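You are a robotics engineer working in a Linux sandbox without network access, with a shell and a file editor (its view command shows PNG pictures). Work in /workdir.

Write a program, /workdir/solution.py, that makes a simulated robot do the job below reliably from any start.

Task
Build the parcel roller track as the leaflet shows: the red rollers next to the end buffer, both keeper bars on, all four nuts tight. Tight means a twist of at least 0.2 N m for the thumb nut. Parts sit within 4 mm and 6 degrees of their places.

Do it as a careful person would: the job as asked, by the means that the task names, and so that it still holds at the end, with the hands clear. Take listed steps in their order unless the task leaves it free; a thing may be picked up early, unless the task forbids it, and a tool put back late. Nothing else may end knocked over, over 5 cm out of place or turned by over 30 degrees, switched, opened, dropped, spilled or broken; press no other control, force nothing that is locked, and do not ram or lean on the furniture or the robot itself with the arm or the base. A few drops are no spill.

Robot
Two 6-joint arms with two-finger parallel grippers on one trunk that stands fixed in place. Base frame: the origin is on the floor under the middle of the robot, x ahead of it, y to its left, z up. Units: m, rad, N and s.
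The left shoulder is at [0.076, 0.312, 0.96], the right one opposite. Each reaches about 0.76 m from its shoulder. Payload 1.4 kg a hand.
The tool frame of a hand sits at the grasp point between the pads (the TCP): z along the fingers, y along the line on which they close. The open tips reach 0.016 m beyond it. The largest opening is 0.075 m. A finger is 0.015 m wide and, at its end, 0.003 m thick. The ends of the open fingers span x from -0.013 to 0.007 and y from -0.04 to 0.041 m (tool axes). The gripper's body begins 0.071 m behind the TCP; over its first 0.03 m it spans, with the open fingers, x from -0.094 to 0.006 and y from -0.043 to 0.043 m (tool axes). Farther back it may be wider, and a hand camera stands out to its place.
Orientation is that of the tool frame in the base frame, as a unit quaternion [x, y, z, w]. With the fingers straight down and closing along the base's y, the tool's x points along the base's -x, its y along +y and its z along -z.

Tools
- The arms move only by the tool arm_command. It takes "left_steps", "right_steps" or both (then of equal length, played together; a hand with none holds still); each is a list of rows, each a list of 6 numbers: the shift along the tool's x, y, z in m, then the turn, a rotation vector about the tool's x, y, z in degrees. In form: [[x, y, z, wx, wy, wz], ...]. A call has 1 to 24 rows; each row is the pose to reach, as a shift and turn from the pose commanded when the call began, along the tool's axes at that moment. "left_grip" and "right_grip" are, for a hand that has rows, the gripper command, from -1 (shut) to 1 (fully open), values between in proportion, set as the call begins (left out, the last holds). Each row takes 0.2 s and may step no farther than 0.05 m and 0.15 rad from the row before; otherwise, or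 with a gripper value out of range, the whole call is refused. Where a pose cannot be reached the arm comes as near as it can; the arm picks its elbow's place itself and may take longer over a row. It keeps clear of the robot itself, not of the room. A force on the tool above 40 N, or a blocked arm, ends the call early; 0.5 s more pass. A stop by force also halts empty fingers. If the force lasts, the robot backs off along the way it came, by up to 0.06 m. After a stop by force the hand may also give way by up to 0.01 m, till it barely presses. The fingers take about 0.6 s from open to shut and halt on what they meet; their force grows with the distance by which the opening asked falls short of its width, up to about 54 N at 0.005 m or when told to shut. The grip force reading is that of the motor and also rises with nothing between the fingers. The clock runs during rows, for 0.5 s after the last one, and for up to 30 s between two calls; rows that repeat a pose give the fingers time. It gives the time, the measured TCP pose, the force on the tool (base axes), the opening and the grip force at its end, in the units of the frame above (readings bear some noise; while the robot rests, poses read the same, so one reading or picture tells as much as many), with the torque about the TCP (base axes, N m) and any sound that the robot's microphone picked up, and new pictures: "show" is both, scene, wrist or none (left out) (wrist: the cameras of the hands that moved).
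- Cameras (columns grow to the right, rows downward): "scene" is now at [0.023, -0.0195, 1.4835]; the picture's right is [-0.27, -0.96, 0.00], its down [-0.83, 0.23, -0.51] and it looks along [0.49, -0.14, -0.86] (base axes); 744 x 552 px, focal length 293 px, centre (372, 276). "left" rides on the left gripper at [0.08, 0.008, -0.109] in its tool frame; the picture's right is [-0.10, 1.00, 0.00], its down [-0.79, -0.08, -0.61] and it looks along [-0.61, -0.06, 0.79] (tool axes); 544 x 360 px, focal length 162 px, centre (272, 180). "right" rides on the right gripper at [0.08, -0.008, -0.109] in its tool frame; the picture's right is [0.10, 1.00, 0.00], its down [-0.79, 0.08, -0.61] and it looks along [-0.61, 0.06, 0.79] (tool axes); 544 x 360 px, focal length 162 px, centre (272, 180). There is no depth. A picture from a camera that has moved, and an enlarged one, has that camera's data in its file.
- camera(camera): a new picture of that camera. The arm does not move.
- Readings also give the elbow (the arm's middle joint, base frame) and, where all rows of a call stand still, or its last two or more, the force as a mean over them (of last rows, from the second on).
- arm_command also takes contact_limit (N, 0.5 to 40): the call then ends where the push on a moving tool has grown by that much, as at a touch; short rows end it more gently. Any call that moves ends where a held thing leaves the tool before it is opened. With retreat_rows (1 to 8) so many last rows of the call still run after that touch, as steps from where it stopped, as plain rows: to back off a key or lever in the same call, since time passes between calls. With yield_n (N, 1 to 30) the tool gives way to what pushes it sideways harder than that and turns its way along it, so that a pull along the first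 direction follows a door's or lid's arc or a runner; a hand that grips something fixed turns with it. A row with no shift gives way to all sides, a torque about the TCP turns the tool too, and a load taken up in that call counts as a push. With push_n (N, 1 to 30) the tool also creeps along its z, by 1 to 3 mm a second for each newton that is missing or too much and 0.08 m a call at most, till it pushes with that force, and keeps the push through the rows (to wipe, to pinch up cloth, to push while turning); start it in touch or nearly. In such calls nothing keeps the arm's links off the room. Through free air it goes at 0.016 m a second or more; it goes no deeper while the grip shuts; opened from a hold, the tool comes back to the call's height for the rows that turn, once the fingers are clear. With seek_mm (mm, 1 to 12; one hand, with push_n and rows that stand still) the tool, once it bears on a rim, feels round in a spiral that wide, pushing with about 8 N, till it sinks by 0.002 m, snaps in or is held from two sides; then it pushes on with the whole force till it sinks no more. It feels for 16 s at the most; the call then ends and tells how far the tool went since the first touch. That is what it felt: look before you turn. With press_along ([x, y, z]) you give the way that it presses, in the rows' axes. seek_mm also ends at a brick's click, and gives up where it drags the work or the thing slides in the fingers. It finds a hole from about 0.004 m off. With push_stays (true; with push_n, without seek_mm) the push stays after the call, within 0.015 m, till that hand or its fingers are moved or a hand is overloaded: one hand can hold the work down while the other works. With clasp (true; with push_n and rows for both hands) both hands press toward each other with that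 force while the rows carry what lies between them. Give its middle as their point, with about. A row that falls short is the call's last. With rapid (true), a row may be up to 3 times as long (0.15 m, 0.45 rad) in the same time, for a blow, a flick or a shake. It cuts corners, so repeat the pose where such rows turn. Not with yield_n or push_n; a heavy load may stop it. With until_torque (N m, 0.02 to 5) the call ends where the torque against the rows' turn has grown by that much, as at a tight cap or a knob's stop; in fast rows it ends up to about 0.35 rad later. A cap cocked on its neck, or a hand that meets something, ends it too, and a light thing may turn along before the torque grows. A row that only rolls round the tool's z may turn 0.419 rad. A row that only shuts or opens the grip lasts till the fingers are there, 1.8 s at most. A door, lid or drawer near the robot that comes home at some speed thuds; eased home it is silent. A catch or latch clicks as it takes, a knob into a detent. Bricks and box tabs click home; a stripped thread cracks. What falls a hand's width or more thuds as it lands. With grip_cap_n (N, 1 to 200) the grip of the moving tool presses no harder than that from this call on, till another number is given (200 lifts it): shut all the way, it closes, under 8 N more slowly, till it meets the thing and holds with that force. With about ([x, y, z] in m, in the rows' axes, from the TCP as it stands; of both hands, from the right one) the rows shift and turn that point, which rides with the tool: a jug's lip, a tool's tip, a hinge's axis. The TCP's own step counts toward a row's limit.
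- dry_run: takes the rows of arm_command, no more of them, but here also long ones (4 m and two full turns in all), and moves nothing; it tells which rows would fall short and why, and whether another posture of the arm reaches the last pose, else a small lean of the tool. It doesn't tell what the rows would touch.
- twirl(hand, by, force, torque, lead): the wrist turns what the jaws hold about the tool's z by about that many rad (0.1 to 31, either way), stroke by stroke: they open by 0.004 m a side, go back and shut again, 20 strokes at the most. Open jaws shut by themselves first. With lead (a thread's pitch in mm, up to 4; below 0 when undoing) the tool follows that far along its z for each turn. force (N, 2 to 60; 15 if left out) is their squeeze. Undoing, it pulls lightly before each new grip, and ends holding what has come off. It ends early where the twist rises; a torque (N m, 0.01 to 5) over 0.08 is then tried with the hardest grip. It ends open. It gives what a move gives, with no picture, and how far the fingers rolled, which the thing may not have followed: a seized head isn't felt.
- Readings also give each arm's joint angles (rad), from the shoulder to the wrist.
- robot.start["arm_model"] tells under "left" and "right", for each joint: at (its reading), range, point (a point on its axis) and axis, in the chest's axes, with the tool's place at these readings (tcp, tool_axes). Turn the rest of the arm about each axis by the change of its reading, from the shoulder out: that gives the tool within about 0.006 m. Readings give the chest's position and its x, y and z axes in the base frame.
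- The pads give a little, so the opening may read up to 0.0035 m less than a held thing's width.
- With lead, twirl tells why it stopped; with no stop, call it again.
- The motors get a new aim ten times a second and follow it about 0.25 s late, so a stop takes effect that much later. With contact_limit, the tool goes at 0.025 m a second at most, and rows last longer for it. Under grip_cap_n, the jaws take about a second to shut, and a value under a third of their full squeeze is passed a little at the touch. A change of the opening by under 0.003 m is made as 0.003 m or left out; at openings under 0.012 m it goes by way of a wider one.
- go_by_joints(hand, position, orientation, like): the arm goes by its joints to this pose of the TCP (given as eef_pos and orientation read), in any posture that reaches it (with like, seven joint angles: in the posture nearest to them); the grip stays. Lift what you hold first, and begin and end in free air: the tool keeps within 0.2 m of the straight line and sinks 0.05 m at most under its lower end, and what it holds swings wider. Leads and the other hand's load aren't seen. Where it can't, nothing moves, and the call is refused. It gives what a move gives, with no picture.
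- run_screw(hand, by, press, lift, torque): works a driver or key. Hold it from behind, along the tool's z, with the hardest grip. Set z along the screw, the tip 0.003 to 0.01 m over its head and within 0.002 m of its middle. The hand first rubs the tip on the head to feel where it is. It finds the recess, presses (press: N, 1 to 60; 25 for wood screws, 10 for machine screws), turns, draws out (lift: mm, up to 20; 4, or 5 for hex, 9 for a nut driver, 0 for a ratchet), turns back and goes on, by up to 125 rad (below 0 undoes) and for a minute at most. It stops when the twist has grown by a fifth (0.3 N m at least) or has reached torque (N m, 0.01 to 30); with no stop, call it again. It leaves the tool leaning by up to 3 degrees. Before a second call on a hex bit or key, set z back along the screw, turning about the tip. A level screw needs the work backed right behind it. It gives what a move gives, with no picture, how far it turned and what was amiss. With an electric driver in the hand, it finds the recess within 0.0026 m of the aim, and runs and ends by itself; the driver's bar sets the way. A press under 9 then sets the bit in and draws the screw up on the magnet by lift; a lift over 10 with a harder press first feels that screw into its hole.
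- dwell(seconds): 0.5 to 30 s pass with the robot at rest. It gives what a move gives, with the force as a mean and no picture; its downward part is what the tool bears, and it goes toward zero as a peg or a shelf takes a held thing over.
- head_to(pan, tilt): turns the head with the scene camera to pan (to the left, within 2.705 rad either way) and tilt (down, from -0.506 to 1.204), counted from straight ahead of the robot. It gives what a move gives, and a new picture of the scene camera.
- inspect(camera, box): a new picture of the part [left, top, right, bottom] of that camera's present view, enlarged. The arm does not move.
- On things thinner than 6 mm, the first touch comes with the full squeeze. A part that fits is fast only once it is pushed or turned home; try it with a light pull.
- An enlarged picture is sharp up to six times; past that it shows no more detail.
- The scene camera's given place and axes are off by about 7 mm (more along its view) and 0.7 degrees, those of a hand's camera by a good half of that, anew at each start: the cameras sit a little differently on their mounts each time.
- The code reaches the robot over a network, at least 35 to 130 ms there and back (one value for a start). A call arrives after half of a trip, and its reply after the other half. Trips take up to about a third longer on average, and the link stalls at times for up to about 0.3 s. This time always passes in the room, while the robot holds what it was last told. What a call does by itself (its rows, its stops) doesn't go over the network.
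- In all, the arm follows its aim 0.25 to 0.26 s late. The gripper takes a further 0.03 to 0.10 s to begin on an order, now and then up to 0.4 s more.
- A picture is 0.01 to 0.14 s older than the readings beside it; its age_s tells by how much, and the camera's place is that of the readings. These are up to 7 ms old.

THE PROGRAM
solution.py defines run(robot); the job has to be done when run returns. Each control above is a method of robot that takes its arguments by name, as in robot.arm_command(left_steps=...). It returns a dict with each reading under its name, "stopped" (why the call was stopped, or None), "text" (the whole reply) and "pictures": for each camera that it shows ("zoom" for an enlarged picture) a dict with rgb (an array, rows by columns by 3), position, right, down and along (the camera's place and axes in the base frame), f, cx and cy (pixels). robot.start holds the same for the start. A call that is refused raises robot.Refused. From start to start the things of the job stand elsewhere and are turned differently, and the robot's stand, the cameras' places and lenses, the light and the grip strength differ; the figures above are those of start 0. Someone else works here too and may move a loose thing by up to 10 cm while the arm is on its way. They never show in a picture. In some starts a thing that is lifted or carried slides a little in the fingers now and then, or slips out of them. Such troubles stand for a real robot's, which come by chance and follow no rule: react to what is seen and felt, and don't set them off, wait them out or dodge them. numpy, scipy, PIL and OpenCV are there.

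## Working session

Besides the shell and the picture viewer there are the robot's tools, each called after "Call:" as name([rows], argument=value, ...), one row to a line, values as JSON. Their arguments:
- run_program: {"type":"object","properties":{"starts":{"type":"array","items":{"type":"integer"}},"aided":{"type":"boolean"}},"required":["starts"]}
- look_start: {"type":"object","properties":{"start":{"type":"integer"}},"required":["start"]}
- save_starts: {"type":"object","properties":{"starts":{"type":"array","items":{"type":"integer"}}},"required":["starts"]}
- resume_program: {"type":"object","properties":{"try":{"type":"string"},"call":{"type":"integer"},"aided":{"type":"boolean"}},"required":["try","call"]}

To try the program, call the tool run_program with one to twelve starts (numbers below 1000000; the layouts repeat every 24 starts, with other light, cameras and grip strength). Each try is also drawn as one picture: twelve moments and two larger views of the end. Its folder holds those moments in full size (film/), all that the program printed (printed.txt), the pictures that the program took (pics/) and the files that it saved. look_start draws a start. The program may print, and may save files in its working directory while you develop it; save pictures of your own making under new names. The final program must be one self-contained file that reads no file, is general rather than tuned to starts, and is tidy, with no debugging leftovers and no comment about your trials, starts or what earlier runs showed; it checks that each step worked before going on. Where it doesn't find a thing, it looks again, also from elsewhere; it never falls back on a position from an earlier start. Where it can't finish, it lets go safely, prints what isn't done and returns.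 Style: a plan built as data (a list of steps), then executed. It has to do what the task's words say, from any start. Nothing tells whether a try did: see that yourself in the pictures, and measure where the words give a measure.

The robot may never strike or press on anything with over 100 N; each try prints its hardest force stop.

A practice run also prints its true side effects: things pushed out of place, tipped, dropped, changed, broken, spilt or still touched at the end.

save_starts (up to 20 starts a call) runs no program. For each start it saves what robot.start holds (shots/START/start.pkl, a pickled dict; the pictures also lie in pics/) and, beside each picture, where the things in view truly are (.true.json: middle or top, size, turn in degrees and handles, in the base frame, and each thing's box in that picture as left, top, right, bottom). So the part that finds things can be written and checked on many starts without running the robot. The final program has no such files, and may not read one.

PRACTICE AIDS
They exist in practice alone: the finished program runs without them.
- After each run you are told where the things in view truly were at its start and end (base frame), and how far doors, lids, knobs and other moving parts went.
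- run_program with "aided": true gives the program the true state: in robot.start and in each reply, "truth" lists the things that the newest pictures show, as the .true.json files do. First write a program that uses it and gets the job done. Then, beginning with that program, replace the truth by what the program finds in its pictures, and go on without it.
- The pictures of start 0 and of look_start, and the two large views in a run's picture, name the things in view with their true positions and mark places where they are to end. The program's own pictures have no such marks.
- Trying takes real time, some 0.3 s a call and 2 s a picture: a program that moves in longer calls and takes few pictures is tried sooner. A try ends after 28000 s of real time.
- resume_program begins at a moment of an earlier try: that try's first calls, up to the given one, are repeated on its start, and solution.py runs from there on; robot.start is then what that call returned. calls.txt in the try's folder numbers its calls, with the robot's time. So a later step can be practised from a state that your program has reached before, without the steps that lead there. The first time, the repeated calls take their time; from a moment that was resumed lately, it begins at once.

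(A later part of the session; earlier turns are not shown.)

Call:
run_program(starts=[48,49,50,51,52,53,54,55,56,57,58,59])

```text
start 48: the program ran to its end; ended at 1279 s after 800 calls; force stops 0; side effects: none; picture: runs/027_start48/film.png
truly, at the start (base frame, m): steel roller middle [0.572, 0.327, 0.765], turned -100.0 degrees; steel roller middle [0.564, 0.283, 0.765], turned -100.0 degrees; steel roller middle [0.549, 0.194, 0.765], turned -100.0 degrees; steel roller middle [0.611, -0.401, 0.765], turned -77.0 degrees; steel roller middle [0.632, -0.489, 0.765], turned -77.0 degrees; steel roller middle [0.642, -0.533, 0.765], turned -77.0 degrees; brake roller middle [0.556, 0.239, 0.765], turned -100.0 degrees; brake roller middle [0.622, -0.445, 0.765], turned -77.0 degrees; keeper bar middle [0.353, -0.084, 0.748], turned -93.0 degrees; keeper bar middle [0.412, -0.099, 0.748], turned -94.0 degrees; end buffer middle [0.677, -0.297, 0.765], turned -171.0 degrees; thumb nut middle [0.389, 0.169, 0.749], turned -17.0 degrees; thumb nut middle [0.402, 0.253, 0.749], turned -78.0 degrees; thumb nut middle [0.447, -0.409, 0.749], turned -70.0 degrees; thumb nut middle [0.382, -0.408, 0.749], turned -25.0 degrees; roller rest middle [0.56, 0.26, 0.754], turned -100.0 degrees
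truly, at the end (base frame, m): steel roller middle [0.481, -0.031, 0.78], turned -90.0 degrees; steel roller middle [0.482, 0.014, 0.78], turned -90.0 degrees; steel roller middle [0.482, 0.059, 0.78], turned -90.0 degrees; steel roller middle [0.482, -0.165, 0.78], turned -90.0 degrees; steel roller middle [0.482, -0.075, 0.78], turned -90.0 degrees; steel roller middle [0.481, -0.12, 0.78], turned -90.0 degrees; brake roller middle [0.482, -0.211, 0.78], turned -91.0 degrees; brake roller middle [0.482, -0.255, 0.78], turned -90.0 degrees; keeper bar middle [0.556, -0.098, 0.793], turned -90.0 degrees; keeper bar middle [0.405, -0.098, 0.793], turned -90.0 degrees; end buffer middle [0.479, -0.313, 0.795], turned 90.0 degrees; thumb nut middle [0.556, 0.089, 0.81], turned 5.0 degrees; thumb nut middle [0.406, 0.089, 0.81], turned -58.0 degrees; thumb nut middle [0.555, -0.285, 0.81], turned 0.0 degrees; thumb nut middle [0.405, -0.285, 0.81], turned 34.0 degrees; roller rest middle [0.558, 0.26, 0.754], turned -100.0 degrees
The track is built.

start 49: the program ran to its end; ended at 1266 s after 746 calls; force stops 0; side effects: none; picture: runs/027_start49/film.png
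truly, at the start (base frame, m): steel roller middle [0.593, 0.346, 0.765], turned -117.0 degrees; steel roller middle [0.573, 0.306, 0.765], turned -117.0 degrees; steel roller middle [0.531, 0.227, 0.765], turned -117.0 degrees; steel roller middle [0.548, -0.374, 0.765], turned -107.0 degrees; steel roller middle [0.523, -0.461, 0.765], turned -107.0 degrees; steel roller middle [0.51, -0.504, 0.765], turned -107.0 degrees; brake roller middle [0.552, 0.267, 0.765], turned -117.0 degrees; brake roller middle [0.536, -0.418, 0.765], turned -107.0 degrees; keeper bar middle [0.354, -0.056, 0.748], turned -94.0 degrees; keeper bar middle [0.413, -0.003, 0.748], turned -93.0 degrees; end buffer middle [0.688, -0.217, 0.765], turned 158.0 degrees; thumb nut middle [0.346, 0.2, 0.749], turned 107.0 degrees; thumb nut middle [0.401, 0.269, 0.749], turned 10.0 degrees; thumb nut middle [0.367, -0.292, 0.749], turned -52.0 degrees; thumb nut middle [0.365, -0.364, 0.749], turned -110.0 degrees; roller rest middle [0.529, -0.438, 0.754], turned -107.0 degrees
truly, at the end (base frame, m): steel roller middle [0.489, 0.109, 0.78], turned -90.0 degrees; steel roller middle [0.489, 0.064, 0.78], turned -90.0 degrees; steel roller middle [0.489, 0.019, 0.78], turned -90.0 degrees; steel roller middle [0.489, -0.115, 0.78], turned -90.0 degrees; steel roller middle [0.489, -0.026, 0.78], turned -90.0 degrees; steel roller middle [0.489, -0.071, 0.78], turned -90.0 degrees; brake roller middle [0.49, -0.205, 0.78], turned -90.0 degrees; brake roller middle [0.49, -0.161, 0.78], turned -90.0 degrees; keeper bar middle [0.564, -0.049, 0.793], turned -90.0 degrees; keeper bar middle [0.413, -0.049, 0.793], turned -90.0 degrees; end buffer middle [0.488, -0.263, 0.795], turned 90.0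 degrees; thumb nut middle [0.414, 0.139, 0.81], turned 154.0 degrees; thumb nut middle [0.564, 0.139, 0.81], turned 43.0 degrees; thumb nut middle [0.414, -0.235, 0.81], turned 25.0 degrees; thumb nut middle [0.564, -0.235, 0.81], turned -46.0 degrees; roller rest middle [0.525, -0.438, 0.754], turned -106.0 degrees
The track is built.

start 50: the program ran to its end; ended at 1229 s after 695 calls; force stops 0; side effects: none; picture: runs/027_start50/film.png
truly, at the start (base frame, m): steel roller middle [0.58, 0.366, 0.765], turned -120.0 degrees; steel roller middle [0.558, 0.327, 0.765], turned -120.0 degrees; steel roller middle [0.513, 0.249, 0.765], turned -120.0 degrees; steel roller middle [0.467, -0.366, 0.765], turned -60.0 degrees; steel roller middle [0.512, -0.444, 0.765], turned -60.0 degrees; steel roller middle [0.534, -0.483, 0.765], turned -60.0 degrees; brake roller middle [0.535, 0.288, 0.765], turned -120.0 degrees; brake roller middle [0.49, -0.405, 0.765], turned -60.0 degrees; keeper bar middle [0.367, -0.047, 0.748], turned -89.0 degrees; keeper bar middle [0.417, -0.056, 0.748], turned -91.0 degrees; end buffer middle [0.674, -0.075, 0.765], turned -170.0 degrees; thumb nut middle [0.363, 0.191, 0.749], turned 156.0 degrees; thumb nut middle [0.362, 0.27, 0.749], turned 88.0 degrees; thumb nut middle [0.348, -0.295, 0.749], turned 71.0 degrees; thumb nut middle [0.35, -0.393, 0.749], turned -159.0 degrees; roller rest middle [0.5, -0.424, 0.754], turned -60.0 degrees
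truly, at the end (base frame, m): steel roller middle [0.474, 0.111, 0.78], turned -89.0 degrees; steel roller middle [0.475, 0.066, 0.78], turned -89.0 degrees; steel roller middle [0.476, 0.021, 0.78], turned -89.0 degrees; steel roller middle [0.477, -0.069, 0.78], turned -89.0 degrees; steel roller middle [0.476, -0.024, 0.78], turned -89.0 degrees; steel roller middle [0.477, -0.113, 0.78], turned -89.0 degrees; brake roller middle [0.48, -0.204, 0.78], turned -89.0 degrees; brake roller middle [0.479, -0.158, 0.78], turned -89.0 degrees; keeper bar middle [0.551, -0.045, 0.793], turned -89.0 degrees; keeper bar middle [0.4, -0.048, 0.793], turned -89.0 degrees; end buffer middle [0.479, -0.261, 0.795], turned -89.0 degrees; thumb nut middle [0.547, 0.142, 0.81], turned -88.0 degrees; thumb nut middle [0.397, 0.14, 0.81], turned 131.0 degrees; thumb nut middle [0.404, -0.234, 0.81], turned 144.0 degrees; thumb nut middle [0.554, -0.232, 0.81], turned -96.0 degrees; roller rest middle [0.498, -0.423, 0.754], turned -60.0 degrees
thumb nut 1 on and tight: the nut is not where it was (97 of 208 edge points)
The track is built.

start 51: the program ran to its end; ended at 304 s after 235 calls; force stops 0; side effects: none; picture: runs/027_start51/film.png
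truly, at the start (base frame, m): steel roller middle [0.555, 0.28, 0.765], turned -86.0 degrees; steel roller middle [0.558, 0.235, 0.765], turned -86.0 degrees; steel roller middle [0.564, 0.145, 0.765], turned -86.0 degrees; steel roller middle [0.541, -0.417, 0.765], turned -84.0 degrees; steel roller middle [0.551, -0.506, 0.765], turned -84.0 degrees; steel roller middle [0.556, -0.551, 0.765], turned -84.0 degrees; brake roller middle [0.561, 0.19, 0.765], turned -86.0 degrees; brake roller middle [0.546, -0.461, 0.765], turned -84.0 degrees; keeper bar middle [0.355, -0.109, 0.748], turned -92.0 degrees; keeper bar middle [0.411, -0.085, 0.748], turned -87.0 degrees; end buffer middle [0.684, -0.266, 0.765], turned -42.0 degrees; thumb nut middle [0.353, 0.148, 0.749], turned -34.0 degrees; thumb nut middle [0.411, 0.238, 0.749], turned -30.0 degrees; thumb nut middle [0.383, -0.358, 0.749], turned -167.0 degrees; thumb nut middle [0.338, -0.452, 0.749], turned -140.0 degrees; pen tray middle [0.02, 0.686, 0.854], turned -44.0 degrees
truly, at the end (base frame, m): steel roller middle [0.482, 0.059, 0.78], turned -89.0 degrees; steel roller middle [0.482, 0.014, 0.78], turned -90.0 degrees; steel roller middle [0.482, -0.032, 0.78], turned -89.0 degrees; steel roller middle [0.483, -0.166, 0.78], turned -89.0 degrees; steel roller middle [0.483, -0.121, 0.78], turned -89.0 degrees; steel roller middle [0.483, -0.076, 0.78], turned -90.0 degrees; brake roller middle [0.485, -0.211, 0.78], turned -89.0 degrees; brake roller middle [0.485, -0.256, 0.78], turned -89.0 degrees; keeper bar middle [0.558, -0.094, 0.822], turned -89.0 degrees; keeper bar middle [0.406, -0.1, 0.793], turned -89.0 degrees; end buffer middle [0.684, -0.266, 0.765], turned -42.0 degrees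; thumb nut middle [0.353, 0.148, 0.749], turned -34.0 degrees; thumb nut middle [0.411, 0.238, 0.749], turned -30.0 degrees; thumb nut middle [0.383, -0.358, 0.749], turned -167.0 degrees; thumb nut middle [0.338, -0.452, 0.749], turned -140.0 degrees; pen tray middle [0.02, 0.686, 0.854], turned -44.0 degrees
far keeper bar: a move was stopped in row 6 (right hand): the held thing left the tool; the commanded pose is now the measured one
far keeper bar: the hands do not reach a keeper bar or its place
far keeper bar: the hands do not reach a keeper bar or its place
far keeper bar: the hands do not reach a keeper bar or its place
far keeper bar: the hands do not reach a keeper bar or its place
Not done: far keeper bar; thumb nut 1 on and tight; thumb nut 2 on and tight; thumb nut 3 on and tight; thumb nut 4 on and tight; end buffer; check the track

start 52: the program ran to its end; ended at 1260 s after 741 calls; force stops 0; side effects: none; picture: runs/027_start52/film.png
truly, at the start (base frame, m): steel roller middle [0.643, 0.319, 0.765], turned -93.0 degrees; steel roller middle [0.641, 0.274, 0.765], turned -93.0 degrees; steel roller middle [0.637, 0.184, 0.765], turned -93.0 degrees; steel roller middle [0.538, -0.397, 0.765], turned -96.0 degrees; steel roller middle [0.529, -0.486, 0.765], turned -96.0 degrees; steel roller middle [0.524, -0.531, 0.765], turned -96.0 degrees; brake roller middle [0.639, 0.229, 0.765], turned -93.0 degrees; brake roller middle [0.533, -0.442, 0.765], turned -96.0 degrees; keeper bar middle [0.367, -0.095, 0.748], turned -88.0 degrees; keeper bar middle [0.42, -0.109, 0.748], turned -90.0 degrees; end buffer middle [0.654, -0.372, 0.765], turned -175.0 degrees; thumb nut middle [0.446, 0.14, 0.749], turned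 135.0 degrees; thumb nut middle [0.438, 0.247, 0.749], turned -96.0 degrees; thumb nut middle [0.376, -0.339, 0.749], turned -1.0 degrees; thumb nut middle [0.395, -0.449, 0.749], turned -5.0 degrees; roller rest middle [0.531, -0.463, 0.754], turned -96.0 degrees
truly, at the end (base frame, m): steel roller middle [0.478, -0.031, 0.78], turned -90.0 degrees; steel roller middle [0.478, 0.014, 0.78], turned -90.0 degrees; steel roller middle [0.478, 0.059, 0.78], turned -90.0 degrees; steel roller middle [0.478, -0.165, 0.78], turned -90.0 degrees; steel roller middle [0.478, -0.076, 0.78], turned -90.0 degrees; steel roller middle [0.478, -0.12, 0.78], turned -90.0 degrees; brake roller middle [0.478, -0.21, 0.78], turned -90.0 degrees; brake roller middle [0.479, -0.255, 0.78], turned -90.0 degrees; keeper bar middle [0.553, -0.099, 0.793], turned -90.0 degrees; keeper bar middle [0.401, -0.098, 0.793], turned -90.0 degrees; end buffer middle [0.477, -0.313, 0.795], turned 90.0 degrees; thumb nut middle [0.552, 0.089, 0.81], turned -176.0 degrees; thumb nut middle [0.402, 0.089, 0.81], turned -68.0 degrees; thumb nut middle [0.402, -0.285, 0.81], turned 68.0 degrees; thumb nut middle [0.552, -0.285, 0.81], turned 62.0 degrees; pen tray middle [0.02, 0.686, 0.854], turned -44.0 degrees
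The track is built.

start 53: the program ran to its end; ended at 1246 s after 773 calls; force stops 0; side effects: none; picture: runs/027_start53/film.png
truly, at the start (base frame, m): steel roller middle [0.515, 0.314, 0.765], turned -66.0 degrees; steel roller middle [0.533, 0.273, 0.765], turned -66.0 degrees; steel roller middle [0.569, 0.191, 0.765], turned -66.0 degrees; steel roller middle [0.523, -0.393, 0.765], turned -95.0 degrees; steel roller middle [0.515, -0.483, 0.765], turned -95.0 degrees; steel roller middle [0.511, -0.528, 0.765], turned -95.0 degrees; brake roller middle [0.551, 0.232, 0.765], turned -66.0 degrees; brake roller middle [0.519, -0.438, 0.765], turned -95.0 degrees; keeper bar middle [0.343, -0.112, 0.748], turned -92.0 degrees; keeper bar middle [0.401, -0.102, 0.748], turned -89.0 degrees; end buffer middle [0.648, -0.228, 0.765], turned -2.0 degrees; thumb nut middle [0.353, 0.12, 0.749], turned 102.0 degrees; thumb nut middle [0.354, 0.187, 0.749], turned -147.0 degrees; thumb nut middle [0.364, -0.354, 0.749], turned 54.0 degrees; thumb nut middle [0.356, -0.407, 0.749], turned 1.0 degrees; roller rest middle [0.517, -0.46, 0.754], turned -95.0 degrees
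truly, at the end (base frame, m): steel roller middle [0.478, 0.059, 0.78], turned -90.0 degrees; steel roller middle [0.477, -0.031, 0.78], turned -90.0 degrees; steel roller middle [0.478, 0.014, 0.78], turned -90.0 degrees; steel roller middle [0.479, -0.166, 0.78], turned -90.0 degrees; steel roller middle [0.479, -0.076, 0.78], turned -90.0 degrees; steel roller middle [0.479, -0.121, 0.78], turned -90.0 degrees; brake roller middle [0.479, -0.256, 0.78], turned -90.0 degrees; brake roller middle [0.479, -0.211, 0.78], turned -90.0 degrees; keeper bar middle [0.552, -0.099, 0.793], turned -90.0 degrees; keeper bar middle [0.401, -0.099, 0.793], turned -90.0 degrees; end buffer middle [0.477, -0.313, 0.795], turned -90.0 degrees; thumb nut middle [0.551, 0.089, 0.81], turned 121.0 degrees; thumb nut middle [0.401, 0.088, 0.81], turned -126.0 degrees; thumb nut middle [0.403, -0.286, 0.81], turned 123.0 degrees; thumb nut middle [0.553, -0.285, 0.81], turned 56.0 degrees; roller rest middle [0.514, -0.459, 0.754], turned -94.0 degrees
The track is built.

start 54: the program ran to its end; ended at 1227 s after 685 calls; force stops 0; side effects: none; picture: runs/027_start54/film.png
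truly, at the start (base frame, m): steel roller middle [0.6, 0.372, 0.765], turned -109.0 degrees; steel roller middle [0.585, 0.33, 0.765], turned -109.0 degrees; steel roller middle [0.556, 0.245, 0.765], turned -109.0 degrees; steel roller middle [0.572, -0.344, 0.765], turned -88.0 degrees; steel roller middle [0.575, -0.433, 0.765], turned -88.0 degrees; steel roller middle [0.577, -0.478, 0.765], turned -88.0 degrees; brake roller middle [0.571, 0.287, 0.765], turned -109.0 degrees; brake roller middle [0.573, -0.389, 0.765], turned -88.0 degrees; keeper bar middle [0.356, -0.062, 0.748], turned -95.0 degrees; keeper bar middle [0.412, -0.058, 0.748], turned -88.0 degrees; end buffer middle [0.703, -0.146, 0.765], turned -6.0 degrees; thumb nut middle [0.442, 0.208, 0.749], turned -86.0 degrees; thumb nut middle [0.37, 0.277, 0.749], turned -139.0 degrees; thumb nut middle [0.424, -0.315, 0.749], turned 51.0 degrees; thumb nut middle [0.339, -0.298, 0.749], turned -133.0 degrees; roller rest middle [0.574, -0.41, 0.754], turned -88.0 degrees
truly, at the end (base frame, m): steel roller middle [0.482, 0.11, 0.78], turned -90.0 degrees; steel roller middle [0.482, 0.065, 0.78], turned -89.0 degrees; steel roller middle [0.483, 0.02, 0.78], turned -90.0 degrees; steel roller middle [0.484, -0.114, 0.78], turned -90.0 degrees; steel roller middle [0.483, -0.069, 0.78], turned -89.0 degrees; steel roller middle [0.483, -0.024, 0.78], turned -89.0 degrees; brake roller middle [0.485, -0.204, 0.78], turned -89.0 degrees; brake roller middle [0.484, -0.159, 0.78], turned -90.0 degrees; keeper bar middle [0.558, -0.047, 0.793], turned -90.0 degrees; keeper bar middle [0.406, -0.047, 0.793], turned -90.0 degrees; end buffer middle [0.483, -0.262, 0.795], turned 91.0 degrees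; thumb nut middle [0.555, 0.141, 0.81], turned -52.0 degrees; thumb nut middle [0.405, 0.139, 0.81], turned -114.0 degrees; thumb nut middle [0.559, -0.233, 0.81], turned 111.0 degrees; thumb nut middle [0.409, -0.235, 0.81], turned -61.0 degrees; roller rest middle [0.571, -0.41, 0.754], turned -87.0 degrees
find the parts: the frame is not in sight
find the parts: the frame is not in sight
The track is built.

start 55: the program ran to its end; ended at 1251 s after 740 calls; force stops 0; side effects: none; picture: runs/027_start55/film.png
truly, at the start (base frame, m): steel roller middle [0.608, 0.296, 0.765], turned -123.0 degrees; steel roller middle [0.583, 0.259, 0.765], turned -123.0 degrees; steel roller middle [0.534, 0.183, 0.765], turned -123.0 degrees; steel roller middle [0.581, -0.426, 0.765], turned -111.0 degrees; steel roller middle [0.549, -0.511, 0.765], turned -111.0 degrees; steel roller middle [0.533, -0.553, 0.765], turned -111.0 degrees; brake roller middle [0.559, 0.221, 0.765], turned -123.0 degrees; brake roller middle [0.565, -0.469, 0.765], turned -111.0 degrees; keeper bar middle [0.354, -0.064, 0.748], turned -91.0 degrees; keeper bar middle [0.405, -0.089, 0.748], turned -91.0 degrees; end buffer middle [0.714, -0.31, 0.765], turned 175.0 degrees; thumb nut middle [0.413, 0.148, 0.749], turned -28.0 degrees; thumb nut middle [0.4, 0.208, 0.749], turned 19.0 degrees; thumb nut middle [0.413, -0.336, 0.749], turned -46.0 degrees; thumb nut middle [0.356, -0.404, 0.749], turned 15.0 degrees; pen tray middle [0.02, 0.686, 0.854], turned -44.0 degrees
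truly, at the end (base frame, m): steel roller middle [0.487, 0.06, 0.78], turned -90.0 degrees; steel roller middle [0.487, 0.015, 0.78], turned -90.0 degrees; steel roller middle [0.487, -0.03, 0.78], turned -90.0 degrees; steel roller middle [0.489, -0.165, 0.78], turned -90.0 degrees; steel roller middle [0.488, -0.074, 0.78], turned -90.0 degrees; steel roller middle [0.488, -0.119, 0.78], turned -89.0 degrees; brake roller middle [0.489, -0.254, 0.78], turned -90.0 degrees; brake roller middle [0.488, -0.209, 0.78], turned -90.0 degrees; keeper bar middle [0.562, -0.097, 0.793], turned -89.0 degrees; keeper bar middle [0.411, -0.098, 0.793], turned -90.0 degrees; end buffer middle [0.488, -0.312, 0.795], turned -90.0 degrees; thumb nut middle [0.561, 0.09, 0.81], turned 10.0 degrees; thumb nut middle [0.411, 0.089, 0.81], turned 55.0 degrees; thumb nut middle [0.563, -0.284, 0.81], turned 16.0 degrees; thumb nut middle [0.413, -0.285, 0.81], turned 78.0 degrees; roller rest middle [0.554, -0.488, 0.754], turned -110.0 degrees
red rollers to the buffer's end: the red is not where it was (64 of 131 edge points)
The track is built.

start 56: the program ran to its end; ended at 1158 s after 650 calls; force stops 0; side effects: none; picture: runs/027_start56/film.png
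truly, at the start (base frame, m): steel roller middle [0.519, 0.231, 0.765], turned -81.0 degrees; steel roller middle [0.526, 0.187, 0.765], turned -81.0 degrees; steel roller middle [0.54, 0.098, 0.765], turned -81.0 degrees; steel roller middle [0.557, -0.435, 0.765], turned -95.0 degrees; steel roller middle [0.549, -0.524, 0.765], turned -95.0 degrees; steel roller middle [0.545, -0.569, 0.765], turned -95.0 degrees; brake roller middle [0.533, 0.142, 0.765], turned -81.0 degrees; brake roller middle [0.553, -0.48, 0.765], turned -95.0 degrees; keeper bar middle [0.346, -0.087, 0.748], turned -90.0 degrees; keeper bar middle [0.39, -0.172, 0.748], turned -93.0 degrees; end buffer middle [0.659, -0.325, 0.765], turned 14.0 degrees; thumb nut middle [0.401, 0.102, 0.749], turned 115.0 degrees; thumb nut middle [0.362, 0.19, 0.749], turned -5.0 degrees; thumb nut middle [0.371, -0.417, 0.749], turned 22.0 degrees; thumb nut middle [0.376, -0.519, 0.749], turned 37.0 degrees; roller rest middle [0.551, -0.501, 0.754], turned -95.0 degrees
truly, at the end (base frame, m): steel roller middle [0.46, 0.009, 0.78], turned -89.0 degrees; steel roller middle [0.461, -0.036, 0.78], turned -89.0 degrees; steel roller middle [0.461, -0.08, 0.78], turned -89.0 degrees; steel roller middle [0.463, -0.216, 0.78], turned -89.0 degrees; steel roller middle [0.462, -0.125, 0.78], turned -89.0 degrees; steel roller middle [0.463, -0.17, 0.78], turned -89.0 degrees; brake roller middle [0.465, -0.305, 0.78], turned -89.0 degrees; brake roller middle [0.464, -0.26, 0.78], turned -89.0 degrees; keeper bar middle [0.537, -0.147, 0.793], turned -89.0 degrees; keeper bar middle [0.386, -0.149, 0.793], turned -89.0 degrees; end buffer middle [0.464, -0.363, 0.795], turned -89.0 degrees;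 thumb nut middle [0.534, 0.04, 0.81], turned 129.0 degrees; thumb nut middle [0.384, 0.038, 0.81], turned 26.0 degrees; thumb nut middle [0.389, -0.336, 0.81], turned 85.0 degrees; thumb nut middle [0.539, -0.334, 0.81], turned 107.0 degrees; pen tray middle [0.02, 0.636, 0.854], turned -44.0 degrees
thumb nut 2 on and tight: the nut is not where it was (2 of 62 edge points)
The track is built.

start 57: the program ran to its end; ended at 1006 s after 592 calls; force stops 0; side effects: none; picture: runs/027_start57/film.png
truly, at the start (base frame, m): steel roller middle [0.559, 0.232, 0.765], turned -64.0 degrees; steel roller middle [0.579, 0.191, 0.765], turned -64.0 degrees; steel roller middle [0.618, 0.11, 0.765], turned -64.0 degrees; steel roller middle [0.557, -0.475, 0.765], turned -82.0 degrees; steel roller middle [0.571, -0.564, 0.765], turned -82.0 degrees; steel roller middle [0.577, -0.608, 0.765], turned -82.0 degrees; brake roller middle [0.598, 0.151, 0.765], turned -64.0 degrees; brake roller middle [0.564, -0.519, 0.765], turned -82.0 degrees; keeper bar middle [0.351, -0.214, 0.748], turned -87.0 degrees; keeper bar middle [0.407, -0.196, 0.748], turned -92.0 degrees; end buffer middle [0.683, -0.304, 0.765], turned 177.0 degrees; thumb nut middle [0.443, 0.057, 0.749], turned 124.0 degrees; thumb nut middle [0.353, 0.118, 0.749], turned 38.0 degrees; thumb nut middle [0.413, -0.436, 0.749], turned -163.0 degrees; thumb nut middle [0.421, -0.553, 0.749], turned -8.0 degrees; track frame middle [0.535, -0.212, 0.777], turned -90.0 degrees
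truly, at the end (base frame, m): steel roller middle [0.446, -0.087, 0.78], turned -90.0 degrees; steel roller middle [0.446, -0.133, 0.78], turned -90.0 degrees; steel roller middle [0.446, -0.042, 0.78], turned -90.0 degrees; steel roller middle [0.448, -0.267, 0.78], turned -90.0 degrees; steel roller middle [0.447, -0.177, 0.78], turned -90.0 degrees; steel roller middle [0.447, -0.223, 0.78], turned -90.0 degrees; brake roller middle [0.448, -0.312, 0.78], turned -90.0 degrees; brake roller middle [0.448, -0.357, 0.78], turned -90.0 degrees; keeper bar middle [0.522, -0.2, 0.793], turned -90.0 degrees; keeper bar middle [0.37, -0.201, 0.793], turned -90.0 degrees; end buffer middle [0.683, -0.304, 0.765], turned 177.0 degrees; thumb nut middle [0.443, 0.057, 0.749], turned 124.0 degrees; thumb nut middle [0.52, -0.012, 0.81], turned 125.0 degrees; thumb nut middle [0.37, -0.013, 0.81], turned -54.0 degrees; thumb nut middle [0.372, -0.387, 0.81], turned 45.0 degrees; pen tray middle [0.02, 0.586, 0.854], turned -44.0 degrees
thumb nut 4 on and tight: the right hand reaches no nut
thumb nut 4 on and tight: the right hand reaches no nut
thumb nut 4 on and tight: the right hand reaches no nut
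thumb nut 4 on and tight: the right hand reaches no nut
thumb nut 4 on and tight: the right hand reaches no nut
Not done: thumb nut 4 on and tight; end buffer; check the track

start 58: the program ran to its end; ended at 1263 s after 682 calls; force stops 0; side effects: none; picture: runs/027_start58/film.png
truly, at the start (base frame, m): steel roller middle [0.542, 0.386, 0.765], turned -94.0 degrees; steel roller middle [0.538, 0.342, 0.765], turned -94.0 degrees; steel roller middle [0.532, 0.252, 0.765], turned -94.0 degrees; steel roller middle [0.624, -0.323, 0.765], turned -104.0 degrees; steel roller middle [0.602, -0.41, 0.765], turned -104.0 degrees; steel roller middle [0.591, -0.454, 0.765], turned -104.0 degrees; brake roller middle [0.535, 0.297, 0.765], turned -94.0 degrees; brake roller middle [0.613, -0.367, 0.765], turned -104.0 degrees; keeper bar middle [0.357, 0.029, 0.748], turned -91.0 degrees; keeper bar middle [0.416, -0.013, 0.748], turned -88.0 degrees; end buffer middle [0.692, -0.178, 0.765], turned -146.0 degrees; thumb nut middle [0.343, 0.269, 0.749], turned -44.0 degrees; thumb nut middle [0.415, 0.307, 0.749], turned 15.0 degrees; thumb nut middle [0.369, -0.265, 0.749], turned -112.0 degrees; thumb nut middle [0.433, -0.259, 0.749], turned 9.0 degrees; roller rest middle [0.537, 0.318, 0.754], turned -94.0 degrees
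truly, at the end (base frame, m): steel roller middle [0.488, 0.069, 0.78], turned -89.0 degrees; steel roller middle [0.487, 0.114, 0.78], turned -90.0 degrees; steel roller middle [0.487, 0.159, 0.78], turned -90.0 degrees; steel roller middle [0.488, -0.065, 0.78], turned -90.0 degrees; steel roller middle [0.487, 0.025, 0.78], turned -90.0 degrees; steel roller middle [0.488, -0.021, 0.78], turned -89.0 degrees; brake roller middle [0.489, -0.111, 0.78], turned -90.0 degrees; brake roller middle [0.489, -0.155, 0.78], turned -90.0 degrees; keeper bar middle [0.562, 0.003, 0.793], turned -90.0 degrees; keeper bar middle [0.411, 0.002, 0.793], turned -90.0 degrees; end buffer middle [0.488, -0.213, 0.795], turned -90.0 degrees; thumb nut middle [0.411, 0.188, 0.81], turned -6.0 degrees; thumb nut middle [0.561, 0.189, 0.81], turned 63.0 degrees; thumb nut middle [0.413, -0.186, 0.81], turned -27.0 degrees; thumb nut middle [0.563, -0.185, 0.81], turned 15.0 degrees; pen tray middle [0.02, 0.786, 0.854], turned -44.0 degrees
steel roller into slot 5: the fingers do not get down round the steel
thumb nut 1 on and tight: the nut is not where it was (0 of 58 edge points)
The track is built.

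start 59: the program ran to its end; ended at 1274 s after 687 calls; force stops 0; side effects: none; picture: runs/027_start59/film.png
truly, at the start (base frame, m): steel roller middle [0.626, 0.383, 0.765], turned -119.0 degrees; steel roller middle [0.605, 0.344, 0.765], turned -119.0 degrees; steel roller middle [0.561, 0.265, 0.765], turned -119.0 degrees; steel roller middle [0.562, -0.368, 0.765], turned -105.0 degrees; steel roller middle [0.539, -0.455, 0.765], turned -105.0 degrees; steel roller middle [0.527, -0.498, 0.765], turned -105.0 degrees; brake roller middle [0.583, 0.304, 0.765], turned -119.0 degrees; brake roller middle [0.55, -0.411, 0.765], turned -105.0 degrees; keeper bar middle [0.393, -0.043, 0.748], turned -90.0 degrees; keeper bar middle [0.462, -0.044, 0.748], turned -87.0 degrees; end buffer middle [0.745, -0.22, 0.765], turned -162.0 degrees; thumb nut middle [0.439, 0.237, 0.749], turned -13.0 degrees; thumb nut middle [0.388, 0.259, 0.749], turned 73.0 degrees; thumb nut middle [0.423, -0.281, 0.749], turned -46.0 degrees; thumb nut middle [0.36, -0.29, 0.749], turned -167.0 degrees; roller rest middle [0.545, -0.432, 0.754], turned -105.0 degrees
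truly, at the end (base frame, m): steel roller middle [0.492, 0.108, 0.78], turned -90.0 degrees; steel roller middle [0.492, 0.063, 0.78], turned -90.0 degrees; steel roller middle [0.492, 0.018, 0.78], turned -90.0 degrees; steel roller middle [0.492, -0.116, 0.78], turned -90.0 degrees; steel roller middle [0.492, -0.027, 0.78], turned -90.0 degrees; steel roller middle [0.492, -0.071, 0.78], turned -90.0 degrees; brake roller middle [0.492, -0.206, 0.78], turned -90.0 degrees; brake roller middle [0.492, -0.162, 0.78], turned -90.0 degrees; keeper bar middle [0.566, -0.05, 0.793], turned -90.0 degrees; keeper bar middle [0.415, -0.048, 0.793], turned -90.0 degrees; end buffer middle [0.49, -0.264, 0.795], turned 90.0 degrees; thumb nut middle [0.567, 0.138, 0.81], turned 17.0 degrees; thumb nut middle [0.417, 0.138, 0.81], turned 119.0 degrees; thumb nut middle [0.566, -0.236, 0.81], turned 23.0 degrees; thumb nut middle [0.416, -0.236, 0.81], turned -101.0 degrees; roller rest middle [0.539, -0.432, 0.754], turned -105.0 degrees
clear the table before the frame: the nut is not where it was (2 of 60 edge points)
The track is built.
```

```bash
cd /workdir && echo == 51 && awk '/MARK far keeper/{p=1} p' runs/027_start51/trace.txt | sed -E 's/ +/ /g' | cut -c1-300 | head -24; echo == 57; grep -E "MARK|survey|take nut|TROUBLE|pull" runs/027_start57/trace.txt | sed -E 's/ +/ /g' | cut -c1-330 | awk 'NR<=2 || NR>11' | head -24
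```

```text
== 51
 219 274.6 MARK far keeper bar
 219 274.6 take bar(0.451 -0.099 0.802 90) left tilt 36 right tilt 19
 222 277.3 look l[ -0.6 0.6 0.9 0.1 0.0 -0.1] r[ -0.7 -1.2 1.4 0.0 -0.0 0.0] frame 443/517 rack 110/119 rack 6/11 bar 101/127 bar 168/174
 224 280.6 taken [ 0.9 -0.0 0.7 0.1 -0.1 -0.2] 0.0157 [ 0.5 0.0 -1.6 0.1 0.3 -0.3] 0.0157
 226 284.3 STOP stopped in row 6 (right hand): the held thing left the tool; the commanded pose is now the measured one
 226 284.3 TROUBLE a move was stopped in row 6 (right hand): the held thing left the tool; the commanded pose is now the measured one
 226 284.3 MARK free hands
 227 286.2 STOP stopped in row 2 (left hand): the force on the tool changed by as much as was asked; the commanded pose now lies on the row's line, as far along as th
 232 293.6 survey missing [] frame(0.476 -0.114 0.740 -90) rack(0.551 0.213 0.740 94) rack(0.539 -0.484 0.740 97) bar(0.611 -0.127 0.748 91) buffer(0.678 -0.267 0.765 138) nut(0.377 -0.360 0.749 166) nut(0.332 -0.455 0.749 122) nut(0.406 0.239 0.749 38) nut(0.348 0.148 0.749 29) | load ste red ste s
 232 293.6 TROUBLE the hands do not reach a keeper bar or its place
 232 293.6 MARK free hands
 233 293.6 survey missing [] frame(0.476 -0.114 0.740 -90) rack(0.551 0.213 0.740 94) rack(0.539 -0.484 0.740 97) bar(0.611 -0.127 0.748 91) buffer(0.678 -0.268 0.765 138) nut(0.332 -0.455 0.749 122) nut(0.377 -0.360 0.749 166) nut(0.348 0.148 0.749 6) nut(0.406 0.239 0.749 31) | load ste red ste st
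 233 293.6 TROUBLE the hands do not reach a keeper bar or its place
 233 293.6 MARK free hands
 234 293.6 survey missing [] frame(0.476 -0.114 0.740 -90) rack(0.551 0.213 0.740 94) rack(0.539 -0.484 0.740 97) bar(0.611 -0.083 0.748 91) buffer(0.678 -0.267 0.765 138) nut(0.332 -0.455 0.749 122) nut(0.377 -0.360 0.749 166) nut(0.348 0.148 0.749 6) nut(0.406 0.239 0.749 31) | load ste red ste st
 234 293.6 TROUBLE the hands do not reach a keeper bar or its place
 234 293.6 MARK free hands
 235 293.6 survey missing [] frame(0.476 -0.114 0.740 -90) rack(0.551 0.213 0.740 94) rack(0.539 -0.484 0.740 97) bar(0.611 -0.083 0.748 91) buffer(0.678 -0.267 0.765 138) nut(0.332 -0.455 0.749 128) nut(0.377 -0.360 0.749 131) nut(0.348 0.148 0.749 6) nut(0.406 0.239 0.749 31) | load ste red ste st
 235 293.6 TROUBLE the hands do not reach a keeper bar or its place
 235 293.6 MARK free hands
== 57
 0 0.0 MARK find the parts
 3 3.4 survey missing [] frame(0.537 -0.205 0.740 -90) rack(0.588 0.178 0.740 116) rack(0.570 -0.536 0.740 99) bar(0.353 -0.208 0.748 94) bar(0.409 -0.190 0.748 88) buffer(0.686 -0.297 0.765 178) nut(0.416 -0.430 0.749 130) nut(0.423 -0.547 0.749 121) nut(0.444 0.064 0.749 180) nut(0.353 0.125 0.749 180) | load 
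 162 210.6 MARK clear the table before the frame
 162 210.6 pull needed 0.085
 179 230.0 take nut(0.416 -0.431 0.749 130) right tilt 10
 195 251.8 MARK near keeper bar
 228 294.4 MARK draw the frame within reach
 228 294.4 pull needed 0.095
 250 317.9 MARK far keeper bar
 287 358.6 MARK thumb nut 1 on and tight
 287 358.6 take nut(0.421 -0.480 0.749 130) right tilt 10
 384 562.3 MARK thumb nut 2 on and tight
 384 562.3 take nut(0.424 -0.548 0.749 121) right tilt 10
 474 763.3 MARK thumb nut 3 on and tight
 474 763.3 take nut(0.355 0.125 0.749 180) right tilt 30
 587 991.5 MARK thumb nut 4 on and tight
 587 991.5 TROUBLE the right hand reaches no nut
 587 991.5 MARK free hands
 589 995.7 survey missing [] frame(0.447 -0.207 0.740 -89) rack(0.584 0.181 0.740 116) rack(0.566 -0.532 0.740 99) buffer(0.686 -0.297 0.765 178) nut(0.444 0.064 0.749 2) | load ste red ste ste ste ste red ste bar bar nut nut nut
 589 995.7 TROUBLE the right hand reaches no nut
 589 995.7 MARK free hands
 590 995.7 survey missing [] frame(0.447 -0.207 0.740 -89) rack(0.584 0.181 0.740 116) rack(0.566 -0.532 0.740 99) buffer(0.686 -0.297 0.765 178) nut(0.444 0.064 0.749 2) | load ste red ste ste ste ste red ste bar bar nut nut nut
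 590 995.7 TROUBLE the right hand reaches no nut
 590 995.7 MARK free hands
```

```bash
cd /workdir && echo == 54 && head -12 runs/027_start54/trace.txt | sed -E 's/ +/ /g' | cut -c1-330; for s in 50 55 58 59 56; do echo == $s; grep -B4 -A3 TROUBLE runs/027_start$s/trace.txt | grep -v "MARK free" | sed -E 's/ +/ /g' | cut -c1-300; done
```

```text
== 54
 0 0.0 MARK find the parts
 3 3.1 survey missing ['frame', 'steel', 'red', 'bar', 'nut', 'buffer'] | load 
 3 3.1 TROUBLE the frame is not in sight
 3 3.1 MARK free hands
 4 3.1 survey missing ['frame', 'steel', 'red', 'bar', 'nut', 'buffer'] | load 
 4 3.1 TROUBLE the frame is not in sight
 4 3.1 MARK free hands
 5 3.1 survey missing [] frame(0.549 -0.068 0.740 -90) rack(0.589 -0.418 0.740 92) rack(0.592 0.303 0.740 71) bar(0.427 -0.064 0.748 92) bar(0.370 -0.068 0.748 85) buffer(0.718 -0.152 0.765 174) nut(0.353 -0.305 0.749 126) nut(0.438 -0.321 0.749 167) nut(0.456 0.203 0.749 7) nut(0.384 0.271 0.749 33) | load 
 6 3.1 survey missing [] frame(0.549 -0.068 0.740 -90) rack(0.589 -0.418 0.740 92) rack(0.592 0.303 0.740 71) bar(0.427 -0.064 0.748 92) bar(0.370 -0.068 0.748 85) buffer(0.718 -0.152 0.765 174) nut(0.353 -0.305 0.749 167) nut(0.438 -0.322 0.749 167) nut(0.456 0.203 0.749 7) nut(0.384 0.271 0.749 33) | load 
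 6 3.1 MARK steel roller into slot 6
 6 3.1 take steel(0.586 -0.351 0.765 92) right tilt 20
 9 12.2 look r[ 13.0 -6.3 1.1 0.5 -0.4 -0.6] frame 309/338 rack 51/65 bar 0/0
== 50
 311 464.7 look l[ -0.2 0.4 -0.3 0.0 0.1 0.0] frame 113/130 rack 61/82 bar 165/169 bar 164/169 nut 67/67
 328 518.5 look l[ 1.0 0.7 -0.2 -0.0 -0.1 0.3] frame 114/132 rack 66/87 bar 166/170 bar 161/164 nut 65/66
 330 521.3 STOP stopped in row 3 (left hand): the torque grew by the amount asked; the commanded pose is now the measured one
 334 523.3 look l[ -1.6 -0.1 -0.2 0.0 -0.1 -0.1] frame 155/201 rack 145/169 bar 165/168 bar 166/236 nut 97/208
 334 523.3 TROUBLE the nut is not where it was (97 of 208 edge points)
 338 529.0 survey missing [] frame(0.482 -0.053 0.740 -89) rack(0.551 0.315 0.740 60) rack(0.504 -0.416 0.740 120) buffer(0.681 -0.068 0.765 -170) nut(0.356 -0.386 0.749 90) nut(0.370 0.199 0.749 8) nut(0.354 -0.288 0.749 138) | load ste ste red ste ste red ste ste bar bar nut
 340 536.1 look l[ 1.1 0.8 0.4 0.1 0.1 0.1] frame 99/115 bar 173/177 bar 135/151 nut 55/55 rack 70/96
== 55
 23 27.0 look r[ 0.0 -0.6 -0.7 -0.0 -0.1 -0.1] frame 495/557 rack 101/105 steel 108/152 bar 0/0 bar 0/0
 23 27.0 MARK red rollers to the buffer's end
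 23 27.0 take red(0.547 0.244 0.765 57) left tilt 37
 27 36.2 look l[ -5.8 20.6 -11.2 2.3 4.9 -1.0] frame 237/314[ 1.8 -1.4 -0.0 0.0 0.0 -0.9] rack 56/214[ -2.0 0.5 0.0 -0.0 -0.0 -0.8] bar 58/150 bar 0/0
 27 36.2 TROUBLE the red is not where it was (64 of 131 edge points)
 31 44.9 survey missing [] frame(0.521 -0.091 0.740 -90) rack(0.541 -0.468 0.740 -111) rack(0.559 0.263 0.740 57) bar(0.391 -0.068 0.748 89) bar(0.340 -0.044 0.748 89) buffer(0.699 -0.290 0.765 175) nut(0.400 0.170 0.749 6) nut(0.398 -0.315 0.749 146) nut(0.341 -0.384 0.749 129) nut(0.387 0.230 0.74
 31 44.9 take red(0.547 0.244 0.765 57) left tilt 20
== 58
 74 98.9 look r[ 0.5 0.6 1.2 0.1 -0.0 -0.1] frame 450/498 steel 131/142 rack 39/71 bar 0/0 bar 0/0
 74 98.9 MARK steel roller into slot 5
 74 98.9 take steel(0.594 -0.462 0.764 -105) right tilt 30
 76 104.3 look r[ 0.5 0.8 0.2 -0.1 0.0 -0.0] rack 229/243 steel 100/124
 80 108.3 TROUBLE the fingers do not get down round the steel
 84 113.4 survey missing [] frame(0.542 -0.019 0.739 -91) rack(0.611 -0.396 0.739 -105) rack(0.546 0.312 0.739 -95) bar(0.423 -0.019 0.747 91) bar(0.365 0.024 0.747 89) buffer(0.699 -0.187 0.764 -146) nut(0.426 0.300 0.748 26) nut(0.438 -0.265 0.748 148) nut(0.374 -0.271 0.748 147) nut(0.353 0.263 0
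 84 113.4 take steel(0.594 -0.461 0.764 -105) right tilt 30
--
 259 338.6 look l[ -0.3 1.1 -1.0 0.0 0.0 -0.1] r[ 0.6 -1.0 0.5 -0.0 -0.2 -0.1] frame 361/391 rack 2/4 rack 241/254 bar 204/209 bar 79/92
 259 338.6 MARK thumb nut 1 on and tight
 259 338.6 take nut(0.353 0.263 0.748 21) left tilt 10
 262 347.9 look l[ -0.3 -0.7 2.6 -0.6 0.3 -0.0] frame 54/70 rack 55/59 bar 191/197 bar 72/75 nut 0/58
 262 347.9 TROUBLE the nut is not where it was (0 of 58 edge points)
 266 352.9 survey missing [] frame(0.494 -0.019 0.739 -90) rack(0.604 -0.396 0.739 -104) rack(0.544 0.310 0.739 -95) buffer(0.699 -0.187 0.764 -146) nut(0.426 0.300 0.748 48) nut(0.438 -0.265 0.748 149) nut(0.391 0.316 0.748 48) nut(0.374 -0.271 0.748 152) | load ste ste red red ste ste ste ste bar 
 266 352.9 take nut(0.391 0.316 0.748 48) left tilt 10
== 59
 163 230.0 let go bar [ 0.8 -0.6 -1.7 0.0 -0.3 0.1] F [-0.2 1.2 3.7] [ 0.8 0.3 0.4 -0.2 -0.4 0.2] F [ 9.2 -2. 3. ]
 167 232.7 look l[ 0.2 0.6 0.7 -0.1 -0.2 0.1] r[ 0.2 -0.1 -0.2 0.1 -0.3 -0.1] frame 482/566 rack 3/6 rack 13/14 bar 179/219 bar 141/146
 167 232.7 take nut(0.421 -0.282 0.749 151) right tilt 10
 170 242.1 look r[ 2.0 1.3 1.7 0.8 0.6 0.5] frame 117/160 rack 189/208[ -1.9 0.0 -0.0 -0.0 -0.0 0.3] bar 232/233 bar 123/134 nut 2/60
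 170 242.1 TROUBLE the nut is not where it was (2 of 60 edge points)
 174 247.0 survey missing [] frame(0.585 -0.063 0.740 -90) rack(0.536 -0.434 0.740 -105) rack(0.590 0.322 0.740 60) bar(0.461 -0.044 0.748 93) buffer(0.744 -0.222 0.765 -162) nut(0.358 -0.289 0.749 90) nut(0.390 0.260 0.749 41) nut(0.401 -0.366 0.749 137) nut(0.441 0.238 0.749 31) | load ste red ste
 174 247.0 pull needed 0.090
== 56
 327 485.0 twist True 0.51 asked 0.49 h 1.2
 329 487.1 MARK thumb nut 2 on and tight
 329 487.1 take nut(0.368 -0.406 0.749 129) right tilt 10
 332 493.3 look r[ 0.1 -0.7 0.0 -0.1 0.3 -0.2] frame 63/91 rack 70/73 bar 183/203 bar 106/113 nut 2/62
 332 493.3 TROUBLE the nut is not where it was (2 of 62 edge points)
 336 497.6 survey missing [] frame(0.459 -0.150 0.740 -89) rack(0.523 0.179 0.740 99) rack(0.543 -0.489 0.740 86) buffer(0.655 -0.314 0.765 -165) nut(0.372 -0.509 0.749 123) nut(0.399 0.115 0.749 5) nut(0.380 -0.456 0.749 129) | load ste red ste ste ste red ste ste bar bar nut
 336 497.6 take nut(0.380 -0.456 0.749 129) right tilt 10
```

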